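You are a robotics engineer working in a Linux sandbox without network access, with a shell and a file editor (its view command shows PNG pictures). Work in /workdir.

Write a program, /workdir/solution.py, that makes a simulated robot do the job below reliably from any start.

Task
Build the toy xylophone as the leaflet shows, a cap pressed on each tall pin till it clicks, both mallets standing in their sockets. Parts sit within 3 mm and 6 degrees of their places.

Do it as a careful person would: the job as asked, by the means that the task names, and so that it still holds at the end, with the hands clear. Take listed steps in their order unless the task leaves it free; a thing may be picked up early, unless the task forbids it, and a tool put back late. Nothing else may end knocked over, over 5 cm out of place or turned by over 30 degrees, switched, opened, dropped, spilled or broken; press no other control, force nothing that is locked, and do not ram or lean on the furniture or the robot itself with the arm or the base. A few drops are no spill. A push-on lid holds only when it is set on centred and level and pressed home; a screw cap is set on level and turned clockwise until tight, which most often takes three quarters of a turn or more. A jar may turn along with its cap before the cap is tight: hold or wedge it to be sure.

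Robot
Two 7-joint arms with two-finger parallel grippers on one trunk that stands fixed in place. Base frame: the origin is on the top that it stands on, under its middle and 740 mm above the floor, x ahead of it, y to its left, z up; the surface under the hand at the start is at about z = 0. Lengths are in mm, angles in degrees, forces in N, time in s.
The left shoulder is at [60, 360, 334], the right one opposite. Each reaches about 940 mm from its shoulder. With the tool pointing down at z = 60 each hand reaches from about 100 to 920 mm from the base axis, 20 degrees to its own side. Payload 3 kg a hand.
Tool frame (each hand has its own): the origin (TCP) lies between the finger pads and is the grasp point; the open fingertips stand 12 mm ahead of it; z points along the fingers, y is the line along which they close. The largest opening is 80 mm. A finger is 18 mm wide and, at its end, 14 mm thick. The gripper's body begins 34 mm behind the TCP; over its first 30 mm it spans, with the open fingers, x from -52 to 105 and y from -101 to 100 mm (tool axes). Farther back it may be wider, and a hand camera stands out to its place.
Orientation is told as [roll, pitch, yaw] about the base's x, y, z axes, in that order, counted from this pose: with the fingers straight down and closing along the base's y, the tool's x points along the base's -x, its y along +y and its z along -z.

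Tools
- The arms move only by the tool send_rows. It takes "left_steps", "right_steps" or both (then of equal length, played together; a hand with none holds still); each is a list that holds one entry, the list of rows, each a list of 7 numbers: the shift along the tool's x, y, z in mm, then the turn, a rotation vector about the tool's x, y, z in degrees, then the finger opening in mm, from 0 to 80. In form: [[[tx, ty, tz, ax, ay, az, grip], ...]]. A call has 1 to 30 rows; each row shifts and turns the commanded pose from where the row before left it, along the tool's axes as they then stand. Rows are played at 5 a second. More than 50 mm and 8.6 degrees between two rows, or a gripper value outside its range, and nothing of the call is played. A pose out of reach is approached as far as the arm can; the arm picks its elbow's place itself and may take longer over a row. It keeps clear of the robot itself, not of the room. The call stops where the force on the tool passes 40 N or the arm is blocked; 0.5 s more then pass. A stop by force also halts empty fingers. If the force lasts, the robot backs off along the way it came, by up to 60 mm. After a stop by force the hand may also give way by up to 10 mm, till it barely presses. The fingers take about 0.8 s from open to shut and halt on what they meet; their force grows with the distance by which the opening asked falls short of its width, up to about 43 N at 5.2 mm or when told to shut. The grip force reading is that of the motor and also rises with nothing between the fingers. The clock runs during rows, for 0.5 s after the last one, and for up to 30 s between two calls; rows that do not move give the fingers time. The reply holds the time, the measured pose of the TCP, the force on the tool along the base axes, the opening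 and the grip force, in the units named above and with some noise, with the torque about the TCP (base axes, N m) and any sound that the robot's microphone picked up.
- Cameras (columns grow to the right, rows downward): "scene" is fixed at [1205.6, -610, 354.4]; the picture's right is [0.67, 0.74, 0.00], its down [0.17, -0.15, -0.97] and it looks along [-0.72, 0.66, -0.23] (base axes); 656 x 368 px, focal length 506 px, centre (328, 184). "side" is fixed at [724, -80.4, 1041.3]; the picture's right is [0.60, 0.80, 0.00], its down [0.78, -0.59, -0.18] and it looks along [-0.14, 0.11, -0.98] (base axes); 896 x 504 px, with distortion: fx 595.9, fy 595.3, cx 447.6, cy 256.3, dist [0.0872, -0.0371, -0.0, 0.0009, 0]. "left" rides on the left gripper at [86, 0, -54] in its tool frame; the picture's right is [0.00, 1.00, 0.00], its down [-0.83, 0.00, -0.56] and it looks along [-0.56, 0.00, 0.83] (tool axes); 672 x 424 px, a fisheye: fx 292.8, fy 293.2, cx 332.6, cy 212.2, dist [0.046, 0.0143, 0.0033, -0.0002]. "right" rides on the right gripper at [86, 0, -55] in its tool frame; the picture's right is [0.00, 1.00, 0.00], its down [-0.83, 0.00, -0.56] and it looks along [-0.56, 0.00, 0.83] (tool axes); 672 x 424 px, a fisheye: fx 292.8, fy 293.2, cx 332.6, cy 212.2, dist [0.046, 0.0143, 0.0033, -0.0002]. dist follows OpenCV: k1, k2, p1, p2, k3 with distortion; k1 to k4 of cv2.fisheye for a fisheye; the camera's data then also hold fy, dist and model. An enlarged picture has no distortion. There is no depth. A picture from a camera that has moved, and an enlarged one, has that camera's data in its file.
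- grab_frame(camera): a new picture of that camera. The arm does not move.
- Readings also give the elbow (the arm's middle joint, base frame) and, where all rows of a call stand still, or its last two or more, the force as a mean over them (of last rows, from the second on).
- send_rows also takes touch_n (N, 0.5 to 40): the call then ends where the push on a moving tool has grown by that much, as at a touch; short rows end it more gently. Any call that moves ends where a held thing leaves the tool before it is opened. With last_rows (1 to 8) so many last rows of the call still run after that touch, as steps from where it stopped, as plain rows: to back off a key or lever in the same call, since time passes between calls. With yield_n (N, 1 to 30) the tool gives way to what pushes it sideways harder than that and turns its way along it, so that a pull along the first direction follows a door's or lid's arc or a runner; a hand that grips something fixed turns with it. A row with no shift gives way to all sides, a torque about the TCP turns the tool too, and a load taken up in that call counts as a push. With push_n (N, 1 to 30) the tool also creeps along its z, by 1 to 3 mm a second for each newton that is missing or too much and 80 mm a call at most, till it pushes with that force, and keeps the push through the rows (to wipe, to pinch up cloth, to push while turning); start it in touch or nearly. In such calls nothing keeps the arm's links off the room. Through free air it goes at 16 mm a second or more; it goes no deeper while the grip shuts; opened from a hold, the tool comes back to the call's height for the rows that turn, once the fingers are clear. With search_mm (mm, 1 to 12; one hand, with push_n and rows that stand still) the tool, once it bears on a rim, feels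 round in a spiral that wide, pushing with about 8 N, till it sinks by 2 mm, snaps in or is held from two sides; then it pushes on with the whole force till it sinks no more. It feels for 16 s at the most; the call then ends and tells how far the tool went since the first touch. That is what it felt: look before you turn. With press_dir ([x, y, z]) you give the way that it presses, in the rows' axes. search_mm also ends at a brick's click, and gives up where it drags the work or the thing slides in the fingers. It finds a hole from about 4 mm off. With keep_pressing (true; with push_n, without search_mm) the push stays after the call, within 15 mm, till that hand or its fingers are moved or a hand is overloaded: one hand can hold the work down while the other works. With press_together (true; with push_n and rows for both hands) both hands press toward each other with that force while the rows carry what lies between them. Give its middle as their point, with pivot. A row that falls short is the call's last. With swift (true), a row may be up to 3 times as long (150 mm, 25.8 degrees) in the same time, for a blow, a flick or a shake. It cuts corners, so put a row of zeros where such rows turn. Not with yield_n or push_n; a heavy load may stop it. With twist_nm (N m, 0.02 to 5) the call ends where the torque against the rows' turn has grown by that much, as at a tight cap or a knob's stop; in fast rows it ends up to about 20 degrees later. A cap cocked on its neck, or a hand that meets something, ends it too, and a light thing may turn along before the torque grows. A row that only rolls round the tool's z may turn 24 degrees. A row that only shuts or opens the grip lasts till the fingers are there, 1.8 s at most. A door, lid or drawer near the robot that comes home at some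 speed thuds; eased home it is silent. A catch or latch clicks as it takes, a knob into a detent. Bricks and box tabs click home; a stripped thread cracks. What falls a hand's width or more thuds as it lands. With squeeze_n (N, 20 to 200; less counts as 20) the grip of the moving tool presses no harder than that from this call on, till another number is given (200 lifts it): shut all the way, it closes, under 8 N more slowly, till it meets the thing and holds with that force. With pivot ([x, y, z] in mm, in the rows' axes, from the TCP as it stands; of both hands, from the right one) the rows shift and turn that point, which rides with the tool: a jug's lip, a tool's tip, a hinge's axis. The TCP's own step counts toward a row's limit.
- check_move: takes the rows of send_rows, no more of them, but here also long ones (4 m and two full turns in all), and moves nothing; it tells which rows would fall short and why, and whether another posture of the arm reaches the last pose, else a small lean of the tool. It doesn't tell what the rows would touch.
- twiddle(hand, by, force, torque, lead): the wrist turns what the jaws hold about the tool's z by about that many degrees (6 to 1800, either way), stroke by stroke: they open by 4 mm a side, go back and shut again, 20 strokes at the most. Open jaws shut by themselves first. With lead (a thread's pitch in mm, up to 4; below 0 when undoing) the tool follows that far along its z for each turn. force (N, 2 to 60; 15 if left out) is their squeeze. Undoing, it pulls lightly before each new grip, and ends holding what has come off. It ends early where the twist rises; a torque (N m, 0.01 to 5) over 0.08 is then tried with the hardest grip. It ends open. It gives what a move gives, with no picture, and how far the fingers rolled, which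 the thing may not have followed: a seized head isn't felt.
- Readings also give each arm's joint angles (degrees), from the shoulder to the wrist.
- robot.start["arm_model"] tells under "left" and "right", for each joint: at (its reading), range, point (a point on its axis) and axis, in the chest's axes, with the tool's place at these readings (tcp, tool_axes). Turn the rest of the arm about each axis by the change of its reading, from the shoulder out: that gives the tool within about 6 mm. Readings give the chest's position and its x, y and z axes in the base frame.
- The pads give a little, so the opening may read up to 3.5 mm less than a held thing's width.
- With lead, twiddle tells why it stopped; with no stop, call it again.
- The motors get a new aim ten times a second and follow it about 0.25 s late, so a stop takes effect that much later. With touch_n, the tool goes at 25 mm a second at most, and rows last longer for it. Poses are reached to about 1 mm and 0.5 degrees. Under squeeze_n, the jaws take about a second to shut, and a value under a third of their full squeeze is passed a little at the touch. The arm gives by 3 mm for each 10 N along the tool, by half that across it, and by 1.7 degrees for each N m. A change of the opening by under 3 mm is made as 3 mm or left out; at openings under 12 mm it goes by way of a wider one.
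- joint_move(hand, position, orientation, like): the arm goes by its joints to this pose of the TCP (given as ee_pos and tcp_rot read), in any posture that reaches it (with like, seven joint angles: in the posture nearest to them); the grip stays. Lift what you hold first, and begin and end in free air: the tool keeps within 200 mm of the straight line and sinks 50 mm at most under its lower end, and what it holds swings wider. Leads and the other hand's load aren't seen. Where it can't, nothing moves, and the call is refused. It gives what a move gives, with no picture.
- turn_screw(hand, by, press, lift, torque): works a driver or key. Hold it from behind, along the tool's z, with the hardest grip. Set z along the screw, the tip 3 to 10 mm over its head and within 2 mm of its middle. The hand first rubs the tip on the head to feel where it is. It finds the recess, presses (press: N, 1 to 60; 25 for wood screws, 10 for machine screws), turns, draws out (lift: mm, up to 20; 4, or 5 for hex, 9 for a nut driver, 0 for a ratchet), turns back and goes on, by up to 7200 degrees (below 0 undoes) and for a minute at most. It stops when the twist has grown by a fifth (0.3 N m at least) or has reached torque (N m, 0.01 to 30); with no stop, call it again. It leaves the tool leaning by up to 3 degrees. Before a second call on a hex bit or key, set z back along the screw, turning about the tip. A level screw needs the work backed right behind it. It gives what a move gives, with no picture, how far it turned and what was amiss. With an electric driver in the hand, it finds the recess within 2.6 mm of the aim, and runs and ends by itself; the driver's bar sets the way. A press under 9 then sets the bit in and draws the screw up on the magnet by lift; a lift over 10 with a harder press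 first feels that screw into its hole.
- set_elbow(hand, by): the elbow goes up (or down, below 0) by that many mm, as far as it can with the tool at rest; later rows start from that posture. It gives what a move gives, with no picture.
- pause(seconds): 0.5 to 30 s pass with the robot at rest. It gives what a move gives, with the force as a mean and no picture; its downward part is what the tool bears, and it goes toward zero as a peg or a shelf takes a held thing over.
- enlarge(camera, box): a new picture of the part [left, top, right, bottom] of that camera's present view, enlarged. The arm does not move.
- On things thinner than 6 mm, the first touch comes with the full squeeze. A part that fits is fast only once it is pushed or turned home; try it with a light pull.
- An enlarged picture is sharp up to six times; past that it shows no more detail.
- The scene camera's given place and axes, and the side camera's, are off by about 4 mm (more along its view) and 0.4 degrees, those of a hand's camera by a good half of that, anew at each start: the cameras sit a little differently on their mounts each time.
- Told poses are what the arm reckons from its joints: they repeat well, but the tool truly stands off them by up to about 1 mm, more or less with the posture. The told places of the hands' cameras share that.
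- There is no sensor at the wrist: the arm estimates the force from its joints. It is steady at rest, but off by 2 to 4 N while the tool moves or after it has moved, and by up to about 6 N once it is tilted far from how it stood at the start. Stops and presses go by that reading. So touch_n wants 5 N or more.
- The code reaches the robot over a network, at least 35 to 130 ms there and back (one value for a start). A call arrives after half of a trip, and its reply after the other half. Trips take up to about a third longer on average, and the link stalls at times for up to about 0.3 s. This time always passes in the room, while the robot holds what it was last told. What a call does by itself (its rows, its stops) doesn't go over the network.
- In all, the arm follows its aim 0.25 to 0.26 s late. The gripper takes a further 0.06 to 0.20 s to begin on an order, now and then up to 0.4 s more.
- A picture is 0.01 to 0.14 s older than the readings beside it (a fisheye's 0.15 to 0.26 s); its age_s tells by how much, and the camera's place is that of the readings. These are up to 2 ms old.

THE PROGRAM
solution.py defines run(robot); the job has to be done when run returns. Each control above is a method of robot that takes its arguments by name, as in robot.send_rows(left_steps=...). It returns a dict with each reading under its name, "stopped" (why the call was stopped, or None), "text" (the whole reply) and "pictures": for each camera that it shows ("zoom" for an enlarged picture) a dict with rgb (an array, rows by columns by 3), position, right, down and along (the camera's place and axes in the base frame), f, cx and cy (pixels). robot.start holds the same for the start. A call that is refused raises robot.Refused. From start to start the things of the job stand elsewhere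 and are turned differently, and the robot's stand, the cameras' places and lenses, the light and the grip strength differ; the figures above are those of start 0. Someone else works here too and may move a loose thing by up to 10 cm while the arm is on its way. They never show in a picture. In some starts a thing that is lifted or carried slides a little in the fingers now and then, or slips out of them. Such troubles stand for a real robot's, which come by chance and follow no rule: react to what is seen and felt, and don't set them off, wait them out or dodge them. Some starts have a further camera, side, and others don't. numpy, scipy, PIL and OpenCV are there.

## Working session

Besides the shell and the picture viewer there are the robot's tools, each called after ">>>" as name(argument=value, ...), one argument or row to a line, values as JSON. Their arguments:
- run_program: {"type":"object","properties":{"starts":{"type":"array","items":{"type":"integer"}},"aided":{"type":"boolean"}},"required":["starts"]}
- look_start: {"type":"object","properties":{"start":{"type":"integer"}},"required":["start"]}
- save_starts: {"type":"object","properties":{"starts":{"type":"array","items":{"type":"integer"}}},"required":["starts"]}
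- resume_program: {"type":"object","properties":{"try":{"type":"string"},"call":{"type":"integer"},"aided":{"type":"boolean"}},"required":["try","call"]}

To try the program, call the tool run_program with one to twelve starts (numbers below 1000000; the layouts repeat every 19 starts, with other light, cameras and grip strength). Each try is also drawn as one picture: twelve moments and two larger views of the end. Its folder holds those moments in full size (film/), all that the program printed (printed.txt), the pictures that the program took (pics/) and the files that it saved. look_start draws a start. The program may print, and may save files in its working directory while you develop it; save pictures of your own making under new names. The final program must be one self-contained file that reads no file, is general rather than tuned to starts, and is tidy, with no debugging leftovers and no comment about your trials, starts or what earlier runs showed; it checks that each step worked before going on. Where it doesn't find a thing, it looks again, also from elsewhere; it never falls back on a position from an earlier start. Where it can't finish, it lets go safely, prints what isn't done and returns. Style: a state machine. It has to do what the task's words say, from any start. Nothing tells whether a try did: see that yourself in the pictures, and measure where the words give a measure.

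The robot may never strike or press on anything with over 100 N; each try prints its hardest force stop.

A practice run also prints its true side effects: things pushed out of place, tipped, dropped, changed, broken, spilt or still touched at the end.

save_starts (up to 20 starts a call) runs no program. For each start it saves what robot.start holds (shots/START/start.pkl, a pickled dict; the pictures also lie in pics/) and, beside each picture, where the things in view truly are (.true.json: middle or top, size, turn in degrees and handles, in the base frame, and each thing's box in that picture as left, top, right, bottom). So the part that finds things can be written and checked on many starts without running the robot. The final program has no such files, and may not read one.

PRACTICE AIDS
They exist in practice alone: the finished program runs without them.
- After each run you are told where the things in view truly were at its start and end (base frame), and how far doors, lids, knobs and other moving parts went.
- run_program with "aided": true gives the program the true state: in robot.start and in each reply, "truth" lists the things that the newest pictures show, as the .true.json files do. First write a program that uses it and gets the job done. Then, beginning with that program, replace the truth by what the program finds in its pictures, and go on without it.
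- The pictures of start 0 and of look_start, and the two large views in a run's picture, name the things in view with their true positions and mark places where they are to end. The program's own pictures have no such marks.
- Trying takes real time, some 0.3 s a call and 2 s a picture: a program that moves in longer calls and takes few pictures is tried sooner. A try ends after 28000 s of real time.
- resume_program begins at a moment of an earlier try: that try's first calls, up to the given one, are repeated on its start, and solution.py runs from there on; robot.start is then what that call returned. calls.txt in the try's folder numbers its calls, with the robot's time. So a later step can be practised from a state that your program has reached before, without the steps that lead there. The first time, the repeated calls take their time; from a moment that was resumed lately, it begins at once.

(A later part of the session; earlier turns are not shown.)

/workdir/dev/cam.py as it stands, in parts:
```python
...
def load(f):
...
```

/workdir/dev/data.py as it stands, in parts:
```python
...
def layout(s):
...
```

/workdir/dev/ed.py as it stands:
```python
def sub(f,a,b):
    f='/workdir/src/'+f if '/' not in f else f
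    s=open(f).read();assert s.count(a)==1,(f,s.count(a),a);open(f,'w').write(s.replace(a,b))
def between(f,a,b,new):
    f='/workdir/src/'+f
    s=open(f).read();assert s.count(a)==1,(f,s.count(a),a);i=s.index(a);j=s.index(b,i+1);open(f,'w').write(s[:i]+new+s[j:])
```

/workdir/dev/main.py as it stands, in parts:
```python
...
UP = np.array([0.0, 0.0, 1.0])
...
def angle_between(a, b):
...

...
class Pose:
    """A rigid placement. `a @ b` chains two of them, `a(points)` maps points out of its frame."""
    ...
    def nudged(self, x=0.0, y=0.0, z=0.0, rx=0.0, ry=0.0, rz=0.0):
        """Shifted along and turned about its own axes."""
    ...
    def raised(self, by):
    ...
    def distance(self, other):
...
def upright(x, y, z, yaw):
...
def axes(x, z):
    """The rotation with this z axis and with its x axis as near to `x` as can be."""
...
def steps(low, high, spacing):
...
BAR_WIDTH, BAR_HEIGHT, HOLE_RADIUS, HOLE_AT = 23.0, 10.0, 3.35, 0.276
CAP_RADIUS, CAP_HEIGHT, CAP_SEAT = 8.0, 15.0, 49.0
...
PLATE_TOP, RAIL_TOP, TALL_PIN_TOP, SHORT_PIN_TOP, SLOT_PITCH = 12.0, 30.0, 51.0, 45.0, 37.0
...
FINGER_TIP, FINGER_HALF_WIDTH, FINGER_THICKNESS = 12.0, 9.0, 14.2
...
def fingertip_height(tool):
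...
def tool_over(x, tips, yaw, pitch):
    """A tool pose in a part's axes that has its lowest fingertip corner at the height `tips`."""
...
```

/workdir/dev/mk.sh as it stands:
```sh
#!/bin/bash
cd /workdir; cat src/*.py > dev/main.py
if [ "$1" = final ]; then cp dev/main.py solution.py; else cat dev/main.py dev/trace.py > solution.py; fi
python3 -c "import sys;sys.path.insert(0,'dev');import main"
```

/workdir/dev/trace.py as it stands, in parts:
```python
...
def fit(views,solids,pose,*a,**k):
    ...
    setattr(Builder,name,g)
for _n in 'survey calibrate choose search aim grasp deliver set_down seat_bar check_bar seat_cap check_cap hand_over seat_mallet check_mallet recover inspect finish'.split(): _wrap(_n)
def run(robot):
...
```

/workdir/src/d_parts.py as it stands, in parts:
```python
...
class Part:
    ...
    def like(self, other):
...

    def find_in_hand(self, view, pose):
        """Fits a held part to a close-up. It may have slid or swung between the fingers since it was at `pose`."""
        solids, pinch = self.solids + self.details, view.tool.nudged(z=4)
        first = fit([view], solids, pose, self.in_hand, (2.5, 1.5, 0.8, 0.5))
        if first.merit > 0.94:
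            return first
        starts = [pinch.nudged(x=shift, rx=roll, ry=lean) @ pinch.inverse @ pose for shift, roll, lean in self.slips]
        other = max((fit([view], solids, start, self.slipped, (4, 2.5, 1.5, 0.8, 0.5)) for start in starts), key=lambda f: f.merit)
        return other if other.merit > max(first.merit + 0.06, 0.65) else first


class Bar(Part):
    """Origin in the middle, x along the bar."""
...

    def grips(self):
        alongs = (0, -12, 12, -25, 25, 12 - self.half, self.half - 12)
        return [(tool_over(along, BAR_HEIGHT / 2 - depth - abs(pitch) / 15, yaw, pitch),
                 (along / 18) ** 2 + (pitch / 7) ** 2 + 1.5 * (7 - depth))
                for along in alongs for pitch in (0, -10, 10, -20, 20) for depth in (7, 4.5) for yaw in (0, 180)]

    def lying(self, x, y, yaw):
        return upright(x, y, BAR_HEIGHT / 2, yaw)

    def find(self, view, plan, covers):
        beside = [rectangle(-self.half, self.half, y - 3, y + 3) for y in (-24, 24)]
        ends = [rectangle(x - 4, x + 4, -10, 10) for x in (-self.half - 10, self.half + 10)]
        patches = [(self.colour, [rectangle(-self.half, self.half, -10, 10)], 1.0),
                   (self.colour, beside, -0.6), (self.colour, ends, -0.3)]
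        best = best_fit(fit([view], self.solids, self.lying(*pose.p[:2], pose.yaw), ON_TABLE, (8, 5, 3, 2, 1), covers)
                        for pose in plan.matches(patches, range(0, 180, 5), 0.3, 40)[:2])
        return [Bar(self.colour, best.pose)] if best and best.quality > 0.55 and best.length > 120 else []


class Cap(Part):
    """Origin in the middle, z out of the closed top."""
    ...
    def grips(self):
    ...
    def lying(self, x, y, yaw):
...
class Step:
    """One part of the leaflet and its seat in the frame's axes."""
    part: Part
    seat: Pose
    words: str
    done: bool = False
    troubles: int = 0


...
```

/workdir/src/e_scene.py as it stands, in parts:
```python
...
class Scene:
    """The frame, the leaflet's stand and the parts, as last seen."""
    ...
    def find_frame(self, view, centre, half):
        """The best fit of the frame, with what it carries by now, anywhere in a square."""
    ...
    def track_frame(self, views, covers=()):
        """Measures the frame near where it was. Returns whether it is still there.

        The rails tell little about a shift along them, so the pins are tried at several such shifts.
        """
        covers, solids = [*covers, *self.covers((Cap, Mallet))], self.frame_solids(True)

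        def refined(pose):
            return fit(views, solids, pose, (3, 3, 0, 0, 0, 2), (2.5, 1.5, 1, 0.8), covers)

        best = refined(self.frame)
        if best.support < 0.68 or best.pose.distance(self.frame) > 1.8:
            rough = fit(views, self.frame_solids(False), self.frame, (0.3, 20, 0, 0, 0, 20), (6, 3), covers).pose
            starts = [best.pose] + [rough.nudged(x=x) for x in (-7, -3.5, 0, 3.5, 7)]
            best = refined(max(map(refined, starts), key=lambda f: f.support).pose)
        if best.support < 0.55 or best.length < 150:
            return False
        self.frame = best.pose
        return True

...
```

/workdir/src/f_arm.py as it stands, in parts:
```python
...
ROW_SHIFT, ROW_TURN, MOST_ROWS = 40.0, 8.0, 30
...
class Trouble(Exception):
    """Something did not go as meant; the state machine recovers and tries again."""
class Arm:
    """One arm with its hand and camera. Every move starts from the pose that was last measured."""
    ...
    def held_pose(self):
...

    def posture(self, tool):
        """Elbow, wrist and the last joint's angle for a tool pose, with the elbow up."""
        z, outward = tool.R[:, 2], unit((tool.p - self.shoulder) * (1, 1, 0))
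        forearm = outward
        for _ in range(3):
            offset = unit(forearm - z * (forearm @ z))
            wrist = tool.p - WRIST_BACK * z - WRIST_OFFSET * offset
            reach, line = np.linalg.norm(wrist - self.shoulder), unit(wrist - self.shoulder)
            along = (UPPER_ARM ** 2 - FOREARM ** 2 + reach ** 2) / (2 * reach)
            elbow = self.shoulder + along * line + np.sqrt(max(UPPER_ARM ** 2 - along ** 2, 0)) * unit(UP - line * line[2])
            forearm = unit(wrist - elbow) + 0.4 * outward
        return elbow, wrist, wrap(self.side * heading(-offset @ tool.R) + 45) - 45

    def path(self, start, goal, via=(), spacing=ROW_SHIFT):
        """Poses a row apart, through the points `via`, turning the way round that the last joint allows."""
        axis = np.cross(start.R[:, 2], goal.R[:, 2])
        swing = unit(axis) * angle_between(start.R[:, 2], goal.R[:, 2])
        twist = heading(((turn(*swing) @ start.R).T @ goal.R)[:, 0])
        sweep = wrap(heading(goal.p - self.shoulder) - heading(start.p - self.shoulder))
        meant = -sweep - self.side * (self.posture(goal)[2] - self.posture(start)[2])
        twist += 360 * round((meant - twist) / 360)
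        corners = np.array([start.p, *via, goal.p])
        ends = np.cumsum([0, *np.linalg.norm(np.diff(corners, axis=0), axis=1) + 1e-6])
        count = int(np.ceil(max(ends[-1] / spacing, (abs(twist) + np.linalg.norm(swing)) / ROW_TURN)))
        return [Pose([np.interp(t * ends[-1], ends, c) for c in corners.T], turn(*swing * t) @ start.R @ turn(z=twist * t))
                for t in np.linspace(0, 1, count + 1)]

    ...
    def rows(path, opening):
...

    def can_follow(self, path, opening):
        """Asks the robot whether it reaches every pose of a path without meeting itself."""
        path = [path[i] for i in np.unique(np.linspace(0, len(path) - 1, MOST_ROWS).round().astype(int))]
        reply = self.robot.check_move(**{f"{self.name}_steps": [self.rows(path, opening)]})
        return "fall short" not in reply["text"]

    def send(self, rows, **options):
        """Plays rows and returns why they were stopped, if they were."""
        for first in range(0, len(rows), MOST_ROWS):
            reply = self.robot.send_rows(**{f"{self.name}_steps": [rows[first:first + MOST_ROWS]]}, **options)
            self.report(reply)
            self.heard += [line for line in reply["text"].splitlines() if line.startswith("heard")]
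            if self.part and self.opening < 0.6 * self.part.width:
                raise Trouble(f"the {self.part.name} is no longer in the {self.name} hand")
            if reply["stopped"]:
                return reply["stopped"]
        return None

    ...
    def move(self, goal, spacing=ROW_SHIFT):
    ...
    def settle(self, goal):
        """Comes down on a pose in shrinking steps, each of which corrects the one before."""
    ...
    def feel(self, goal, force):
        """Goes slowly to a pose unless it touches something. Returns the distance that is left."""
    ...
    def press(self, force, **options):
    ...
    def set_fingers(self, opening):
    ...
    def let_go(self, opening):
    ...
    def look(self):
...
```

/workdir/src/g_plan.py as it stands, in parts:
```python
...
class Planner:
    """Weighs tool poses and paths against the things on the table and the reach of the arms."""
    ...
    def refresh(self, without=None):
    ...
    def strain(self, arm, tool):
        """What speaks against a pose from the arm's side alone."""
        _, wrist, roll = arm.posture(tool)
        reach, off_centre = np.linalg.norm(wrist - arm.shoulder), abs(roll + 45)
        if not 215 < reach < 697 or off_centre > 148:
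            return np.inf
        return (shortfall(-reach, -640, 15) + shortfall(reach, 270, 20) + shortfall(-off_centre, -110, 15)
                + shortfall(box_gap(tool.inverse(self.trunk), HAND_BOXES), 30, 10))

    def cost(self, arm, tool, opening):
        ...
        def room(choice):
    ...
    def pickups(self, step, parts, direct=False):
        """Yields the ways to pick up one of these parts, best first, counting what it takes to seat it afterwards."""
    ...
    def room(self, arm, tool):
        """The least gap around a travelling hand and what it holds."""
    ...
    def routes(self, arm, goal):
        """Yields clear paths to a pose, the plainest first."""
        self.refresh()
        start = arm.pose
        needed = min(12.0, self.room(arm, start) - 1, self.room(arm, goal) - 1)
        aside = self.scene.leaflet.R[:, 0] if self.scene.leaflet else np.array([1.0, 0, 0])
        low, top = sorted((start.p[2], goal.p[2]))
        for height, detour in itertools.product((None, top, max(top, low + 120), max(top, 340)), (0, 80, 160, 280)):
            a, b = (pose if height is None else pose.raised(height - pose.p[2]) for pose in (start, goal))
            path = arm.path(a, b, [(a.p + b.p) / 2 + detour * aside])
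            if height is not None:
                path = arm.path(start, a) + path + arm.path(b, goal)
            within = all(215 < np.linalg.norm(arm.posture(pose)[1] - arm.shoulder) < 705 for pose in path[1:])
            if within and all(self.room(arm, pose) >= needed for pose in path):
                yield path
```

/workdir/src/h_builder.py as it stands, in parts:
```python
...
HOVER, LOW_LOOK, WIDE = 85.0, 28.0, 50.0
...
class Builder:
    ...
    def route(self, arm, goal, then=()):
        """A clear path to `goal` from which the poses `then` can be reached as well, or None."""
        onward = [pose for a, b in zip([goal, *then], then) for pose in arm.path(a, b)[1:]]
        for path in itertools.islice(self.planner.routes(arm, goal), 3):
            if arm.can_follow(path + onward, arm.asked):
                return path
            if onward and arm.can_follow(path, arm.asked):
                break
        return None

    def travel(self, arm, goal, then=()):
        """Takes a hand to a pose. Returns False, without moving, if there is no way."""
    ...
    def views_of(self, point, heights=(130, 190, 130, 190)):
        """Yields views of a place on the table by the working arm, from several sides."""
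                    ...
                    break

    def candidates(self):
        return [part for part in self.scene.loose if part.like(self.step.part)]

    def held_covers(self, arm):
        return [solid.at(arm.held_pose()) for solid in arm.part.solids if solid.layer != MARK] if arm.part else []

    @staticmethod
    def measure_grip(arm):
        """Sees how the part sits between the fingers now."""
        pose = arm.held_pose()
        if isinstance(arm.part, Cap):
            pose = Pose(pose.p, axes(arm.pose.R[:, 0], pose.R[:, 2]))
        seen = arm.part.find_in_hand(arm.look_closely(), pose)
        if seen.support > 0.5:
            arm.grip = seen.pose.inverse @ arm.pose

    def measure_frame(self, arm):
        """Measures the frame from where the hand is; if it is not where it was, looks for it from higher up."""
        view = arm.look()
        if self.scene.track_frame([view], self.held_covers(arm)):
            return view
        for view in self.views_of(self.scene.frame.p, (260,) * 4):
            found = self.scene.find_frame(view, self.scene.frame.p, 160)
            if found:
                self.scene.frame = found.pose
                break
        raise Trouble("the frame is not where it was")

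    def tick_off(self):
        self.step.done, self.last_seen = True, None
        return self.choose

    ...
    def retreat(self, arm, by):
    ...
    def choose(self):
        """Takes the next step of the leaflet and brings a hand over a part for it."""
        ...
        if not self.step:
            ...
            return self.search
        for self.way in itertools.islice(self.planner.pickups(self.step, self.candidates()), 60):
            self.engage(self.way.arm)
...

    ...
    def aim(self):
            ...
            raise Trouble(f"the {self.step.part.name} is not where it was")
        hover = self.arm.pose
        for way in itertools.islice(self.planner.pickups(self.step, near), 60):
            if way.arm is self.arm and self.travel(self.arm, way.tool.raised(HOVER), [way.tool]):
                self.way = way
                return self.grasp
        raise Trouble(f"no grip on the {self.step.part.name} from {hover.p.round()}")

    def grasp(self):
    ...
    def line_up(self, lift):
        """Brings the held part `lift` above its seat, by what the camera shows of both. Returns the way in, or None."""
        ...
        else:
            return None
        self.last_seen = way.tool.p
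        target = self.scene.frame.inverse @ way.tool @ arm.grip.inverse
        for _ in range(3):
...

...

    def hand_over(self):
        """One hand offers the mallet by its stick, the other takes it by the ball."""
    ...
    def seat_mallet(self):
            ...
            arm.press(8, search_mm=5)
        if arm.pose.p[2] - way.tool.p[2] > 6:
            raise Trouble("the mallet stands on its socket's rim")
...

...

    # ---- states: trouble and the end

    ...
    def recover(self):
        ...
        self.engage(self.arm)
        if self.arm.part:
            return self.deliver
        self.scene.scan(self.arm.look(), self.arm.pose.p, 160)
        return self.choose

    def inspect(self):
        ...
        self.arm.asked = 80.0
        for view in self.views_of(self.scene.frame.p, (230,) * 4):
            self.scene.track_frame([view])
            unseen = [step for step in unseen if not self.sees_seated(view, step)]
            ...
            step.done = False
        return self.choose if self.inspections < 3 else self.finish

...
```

```bash
cd /workdir/dev && python3 - <<'E'
from ed import *
between('d_parts.py','''    def grips(self):
        alongs''','''    def lying(self, x, y, yaw):
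        return upright(x, y, BAR_HEIGHT / 2''','''    def grips(self):
        """Upright or slightly leaning anywhere along the bar; leaning far only outwards, near an end."""
        alongs = (0, -12, 12, -25, 25, 12 - self.half, self.half - 12)
        holds = list(itertools.product(alongs, (0, -10, 10, -20, 20), (7, 4.5), (0, 180)))
        holds += [(along, pitch, 6, 180 * (along < 0)) for along in alongs[3:] for pitch in (30, 37)]
        return [(tool_over(along, BAR_HEIGHT / 2 - depth - abs(pitch) / 15, yaw, pitch),
                 (along / 18) ** 2 + (pitch / 7) ** 2 + 1.5 * (7 - depth)) for along, pitch, depth, yaw in holds]

''')
sub('d_parts.py','''    done: bool = False
''','''    placed: bool = False
    done: bool = False
''')
between('f_arm.py','    def can_follow','    def send','''    def rehearse(self, path):
        """What the robot says of a path: whether it reaches every pose without meeting itself."""
        path = [path[i] for i in np.unique(np.linspace(0, len(path) - 1, MOST_ROWS).round().astype(int))]
        return self.robot.check_move(**{f"{self.name}_steps": [self.rows(path, self.asked)]})["text"]

''')
sub('f_arm.py','''    def path(self, start''','''    def stretch(self, tool):
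        return float(np.linalg.norm(self.posture(tool)[1] - self.shoulder))

    def path(self, start''')
g='g_plan.py'
sub(g,'if not 215 < reach < 697','if not 170 < reach < 697')
sub(g,'''            within = all(215 < np.linalg.norm(arm.posture(pose)[1] - arm.shoulder) < 705 for pose in path[1:])
''','''            within = all(nearest < arm.stretch(pose) < 705 for pose in path[1:])
''')
sub(g,'''        aside = self''','''        nearest = min(215, arm.stretch(start) - 20, arm.stretch(goal) - 20)
        aside = self''')
h='h_builder.py'
sub(h,'''            if arm.can_follow(path + onward, arm.asked):
                return path
            if onward and arm.can_follow(path, arm.asked):
                break
''','''            verdict = arm.rehearse(path + onward)
            if "fall short" not in verdict:
                return path
            if "no clear posture" in verdict or (onward and "fall short" not in arm.rehearse(path)):
                break
''')
between(h,'    def measure_frame','    def tick_off','''    def frame_views(self):
        """Yields views in each of which the frame has just been measured: from where the hand is, then from around it."""
        arm, scene = self.arm, self.scene
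        view = arm.look()
        if scene.track_frame([view], self.held_covers(arm)):
            yield view
        for view in self.views_of(scene.frame.p, (240,) * 4):
            if scene.track_frame([view], self.held_covers(arm)) or scene.refind_frame(view, self.held_covers(arm)):
                yield view

''')
sub('e_scene.py','''    @staticmethod
    def find_leaflet''','''    def refind_frame(self, view, covers):
        """Looks for the frame farther around where it was. Returns whether it is found."""
        found = self.find_frame(view, self.frame.p, 160)
        if found:
            self.frame = found.pose
        return bool(found) and self.track_frame([view], covers)

    @staticmethod
    def find_leaflet''')
sub('e_scene.py','if best.support < 0.55 or best.length < 150:','if best.support < 0.52 or best.length < 150:')
sub(h,'for self.way in itertools.islice(self.planner.pickups(self.step, self.candidates()), 60):','for self.way in itertools.islice(self.planner.pickups(self.step, self.candidates()), 300):')
sub(h,'''        hover = self.arm.pose
        for way in itertools.islice(self.planner.pickups(self.step, near), 60):
            if way.arm is self.arm and self.travel(self.arm, way.tool.raised(HOVER), [way.tool]):
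                self.way = way
                return self.grasp
        raise Trouble(f"no grip on the {self.step.part.name} from {hover.p.round()}")
''','''        for way in self.planner.pickups(self.step, near):
            if way.arm is self.arm and self.travel(self.arm, way.tool.raised(HOVER), [way.tool]):
                self.way = way
                return self.grasp
        raise Trouble(f"the {self.arm.name} hand finds no grip on the {self.step.part.name}")
''')
between(h,'        self.last_seen = way.tool.p\n','    def hand_over','''        self.way, self.last_seen = way, way.tool.p
        target = self.scene.frame.inverse @ way.tool @ arm.grip.inverse
        for _ in range(4):
            self.measure_grip(arm)
            hover = arm.pose
            if not next(self.frame_views(), None):
                raise Trouble("the frame is not to be seen")
            before, way.tool = way.tool, self.scene.frame @ target @ arm.grip
            self.planner.refresh()
            if way.tool.distance(before) > 30 or self.planner.cost(arm, way.tool, way.opening) == np.inf:
                break
            if arm.pose.distance(hover) > 5 and not self.travel(arm, way.tool.raised(lift + 10)):
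                break
            if way.tool.distance(before) < 3 and angle_between(way.tool.R[:, 2], before.R[:, 2]) < 2:
                arm.settle(way.tool.raised(lift))
                return way
            arm.move(way.tool.raised(lift + 10), 10)
        raise Trouble(f"the {arm.part.name} and its seat do not keep still")

    def leave_at_seat(self, opening):
        self.arm.let_go(opening)
        self.step.placed = True
        self.retreat(self.arm, 60)
        return self.check_seat

    def seat_bar(self):
        """Threads the bar on its two pins and lets it slide down the last few mm, where the fingers have no room."""
        arm = self.arm
        lift = TALL_PIN_TOP + 2.5 - (RAIL_TOP + BAR_HEIGHT / 2 - fingertip_height(arm.grip) + 0.8)
        way = self.line_up(lift)
        if not way:
            return self.set_down
        if arm.feel(way.tool, 8) > 8 and self.step.troubles:
            arm.press(8, search_mm=3)
        if arm.held_pose().p[2] - BAR_HEIGHT / 2 > SHORT_PIN_TOP - 3.5:
            raise Trouble(f"the {arm.part.name} stands on a pin")
        return self.leave_at_seat(way.opening)

    def seat_cap(self):
        """Puts the cap on its pin and presses till it clicks."""
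        arm = self.arm
        way = self.line_up(TALL_PIN_TOP + 2.5 - (CAP_SEAT - CAP_HEIGHT / 2))
        if not way:
            return self.set_down
        arm.heard.clear()
        arm.feel(way.tool, 8)
        if 5 < arm.height_over(way.tool) < 8:
            arm.press(14)
        if arm.height_over(way.tool) > 5 and not arm.heard_click():
            arm.press(10, search_mm=3)
        if arm.height_over(way.tool) > 5 and not arm.heard_click():
            raise Trouble("the cap stands on its pin's tip")
        for force in (18, 30):
            if not arm.heard_click():
                arm.press(force)
        return self.leave_at_seat(way.opening)

''')
between(h,'''        if arm.pose.p[2] - way.tool.p[2] > 6:''','    # ---- states: trouble','''        if arm.height_over(way.tool) > 6:
            raise Trouble("the mallet stands on its socket's rim")
        return self.leave_at_seat(way.opening + 6)

    # ---- states: making sure

    def check_seat(self):
        """Looks, if need be from several sides, whether the part is where it was left."""
        step = self.step
        for view in self.frame_views():
            offsets = step.part.offsets(view, self.scene.frame @ step.seat)
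            if offsets is None:
                continue
            if isinstance(step.part, Bar) and offsets[:, 2].max() > 2:
                return self.level_bar
            if isinstance(step.part, Cap) and not self.arm.heard_click():
                return self.click_cap
            return self.tick_off()
        step.placed = False
        raise Trouble(f"the {step.part.name} did not stay in its place")

    def push_with_fingertips(self, height, force):
        """Presses on the part that should stand `height` tall at its seat. Returns by how much it stays higher."""
        arm = self.arm
        top = self.scene.frame(self.step.seat.p) + height / 2 * UP
        tool = Pose(top + FINGER_TIP * UP, axes(self.way.tool.R[:, 0], -UP))
        arm.asked = 0.0
        if not self.travel(arm, tool.raised(45), [tool]):
            raise Trouble(f"the fingertips do not get at the {self.step.part.name}")
        arm.settle(tool.raised(14))
        arm.feel(tool.raised(-1), 7)
        arm.press(force)
        left = arm.height_over(tool)
        self.retreat(arm, 65)
        arm.set_fingers(WIDE)
        return left

    def level_bar(self):
        """Presses down a bar that looks high, and feels its height."""
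        if self.push_with_fingertips(BAR_HEIGHT, 10) > 2:
            raise Trouble(f"the {self.step.part.name} hangs on its pins")
        return self.tick_off()

    def click_cap(self):
        """Presses again, and harder, on a cap that has not been heard to click."""
        for force in (28, 35):
            left = self.push_with_fingertips(CAP_HEIGHT, force)
            if self.arm.heard_click():
                return self.check_seat
            next(self.frame_views(), None)
        if left > 1:
            raise Trouble("the cap does not go down")
        print("No click was heard from", self.step.words)
        return self.tick_off()

''')
sub(h,'''        if self.arm.part:
            return self.deliver
''','''        if self.arm.part:
            return self.deliver
        if self.step.placed and not self.step.done:
            return self.check_seat
''')
between(h,'''        for view in self.views_of(self.scene.frame.p, (230,) * 4):
            self.scene.track''','''        return self.choose if self.insp''','''        for view in self.frame_views():
            unseen = [step for step in unseen if step.part.offsets(view, self.scene.frame @ step.seat) is None]
            if not unseen:
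                return self.finish
        for step in unseen:
            step.done = step.placed = False
''')
sub('f_arm.py','''    def posture(self''','''    def height_over(self, tool):
        return float(self.pose.p[2] - tool.p[2])

    def heard_click(self):
        return any("snap" in sound or "click" in sound for sound in self.heard)

    def posture(self''')
p='d_parts.py'
sub(p,'''    def find_in_hand''','''    def offsets(self, view, seat):
        """How far the part is from its seat, or None if it is not seen there."""
        seen = fit([view], self.solids[:1], seat, (2, 2, 2, 0, 0, 0), (4, 2, 1))
        return seen.pose.p[None] - seat.p if seen.quality > 0.45 and seen.pose.distance(seat) < 6 else None

    def find_in_hand''')
sub(p,'''    def find(self, view, plan, covers):
        beside''','''    def offsets(self, view, seat):
        """How far each hole is from where it belongs, or None if the bar is not seen on its pins."""
        starts = [seat, seat.raised(4), seat.nudged(z=3, ry=4), seat.nudged(z=3, ry=-4)]
        fits = [fit([view], self.solids[:1], start, (3, 3, 3, 1, 3, 2), (3, 1.5, 1)) for start in starts]
        best = max(fits, key=lambda f: f.support + 0.05 * (f is fits[0]))
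        offsets = best.pose(self.holes) - seat(self.holes)
        return offsets if best.quality > 0.5 and np.abs(offsets[:, :2]).max() < 2.5 else None

    def find(self, view, plan, covers):
        beside''')
sub('/workdir/dev/trace.py','seat_bar check_bar seat_cap check_cap hand_over seat_mallet check_mallet','seat_bar check_seat level_bar seat_cap click_cap hand_over seat_mallet')
E
./mk.sh; cat > t13.py <<'E'
from dbg import *
from data import *
import types
def world(s):
    sc=Scene()
    for t in layout(s):
        x,y,z=t['centre'];yaw=t.get('turn',t.get('yaw'))
        if 'frame' in t['name']: sc.frame=upright(x,y,0,yaw)
        elif 'bar' in t['name']: sc.loose.append(Bar(t['name'].split()[0],upright(x,y,5,yaw+90)))
        elif 'cap' in t['name']: sc.loose.append(Cap(upright(x,y,7.5,0)))
    start=pickle.load(open(f'/workdir/shots/{s}/start.pkl','rb'))
    rob=types.SimpleNamespace(start=start);arms=[Arm(rob,n,None) for n in('left','right')]
    for a in arms:a.pose=a.park
    return sc,arms,Planner(sc,arms)
if __name__=='__main__':
  for s in(3,7,16,18):
    sc,arms,pl=world(s)
    for st in sc.steps[:4]: st.done=True;sc.loose=[p for p in sc.loose if not p.like(st.part)]
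    st=sc.steps[4];t=time.time();ways=list(pl.pickups(st,[p for p in sc.loose if p.like(st.part)]))
    print(s,len(ways),'%.1fs'%(time.time()-t),[(i,round(w.cost),round(w.grip.p[0]),round(angle_between(w.grip.R[:,2],-UP)),round(w.arm.stretch(w.tool)),round(w.arm.stretch(w.tool.raised(85))),round(w.arm.posture(w.tool)[2])) for i,w in enumerate(ways) if w.arm.name=='left'],round(ways[0].cost),round(ways[-1].cost))
E
python3 t13.py
```

```text
3 145 0.7s [(124, 56, 49, 30, 199, 174, 20), (129, 58, 49, 37, 223, 198, 18), (130, 59, 25, 37, 204, 177, 21), (131, 61, 25, 30, 181, 152, 22), (144, 94, -25, 30, 175, 77, -111)] 16 94
7 136 0.9s [(86, 52, 49, 20, 179, 150, 26), (90, 52, 49, 30, 208, 183, 23), (91, 53, 49, 20, 179, 150, -154), (104, 54, 25, 30, 190, 162, 25), (113, 55, 25, 37, 212, 186, 23), (118, 56, 49, 37, 231, 207, 21), (120, 56, 49, 20, 177, 150, 26), (123, 57, 49, 20, 177, 150, -154)] 16 91
16 139 0.9s [(86, 49, 49, 20, 186, 158, 28), (87, 49, 49, 20, 186, 158, -152), (89, 51, 49, 30, 214, 190, 24), (93, 51, 25, 30, 197, 170, 26), (100, 52, 25, 20, 170, 138, 30), (103, 52, 25, 20, 170, 138, -150), (107, 53, 49, 20, 184, 158, 28), (111, 53, 25, 37, 219, 193, 24), (116, 54, 49, 20, 184, 158, -152), (121, 55, 49, 37, 238, 214, 22), (138, 94, -25, 30, 172, 78, 1)] 13 94
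18 138 0.7s [(74, 43, 49, 20, 200, 175, 23), (75, 44, 49, 20, 200, 175, -157), (78, 45, 25, 20, 182, 154, 25), (79, 45, 25, 20, 182, 154, -155), (80, 46, 25, 30, 212, 188, 22), (81, 47, 49, 30, 231, 210, 20), (84, 48, 49, 20, 199, 175, 23), (85, 48, 12, 20, 173, 143, 26), (86, 48, 49, 10, 175, 143, 28), (87, 48, 49, 20, 199, 175, -157), (88, 48, 12, 20, 173, 143, -154), (89, 48, 49, 10, 175, 143, -152), (93, 49, 25, 20, 181, 154, 25), (96, 50, 25, 37, 235, 212, 20), (97, 50, 25, 20, 181, 154, -155), (105, 52, 12, 20, 172, 143, 27), (106, 52, 49, 10, 173, 142, 28), (108, 53, 12, 20, 172, 143, -153), (110, 53, 49, 10, 173, 142, -152), (111, 53, 49, 37, 255, 234, 19), (135, 87, -25, 37, 223, 77, 47), (137, 95, -49, 30, 182, 78, -115)] 9 95
```

```bash
cd /workdir && dev/mk.sh && python3 -m pyflakes dev/main.py 2>&1 | head; nproc; free -g | head -2
```

```text
python3.13: No module named pyflakes
2
               total        used        free      shared  buff/cache   available
Mem:               3           0           3           0           0           3
```

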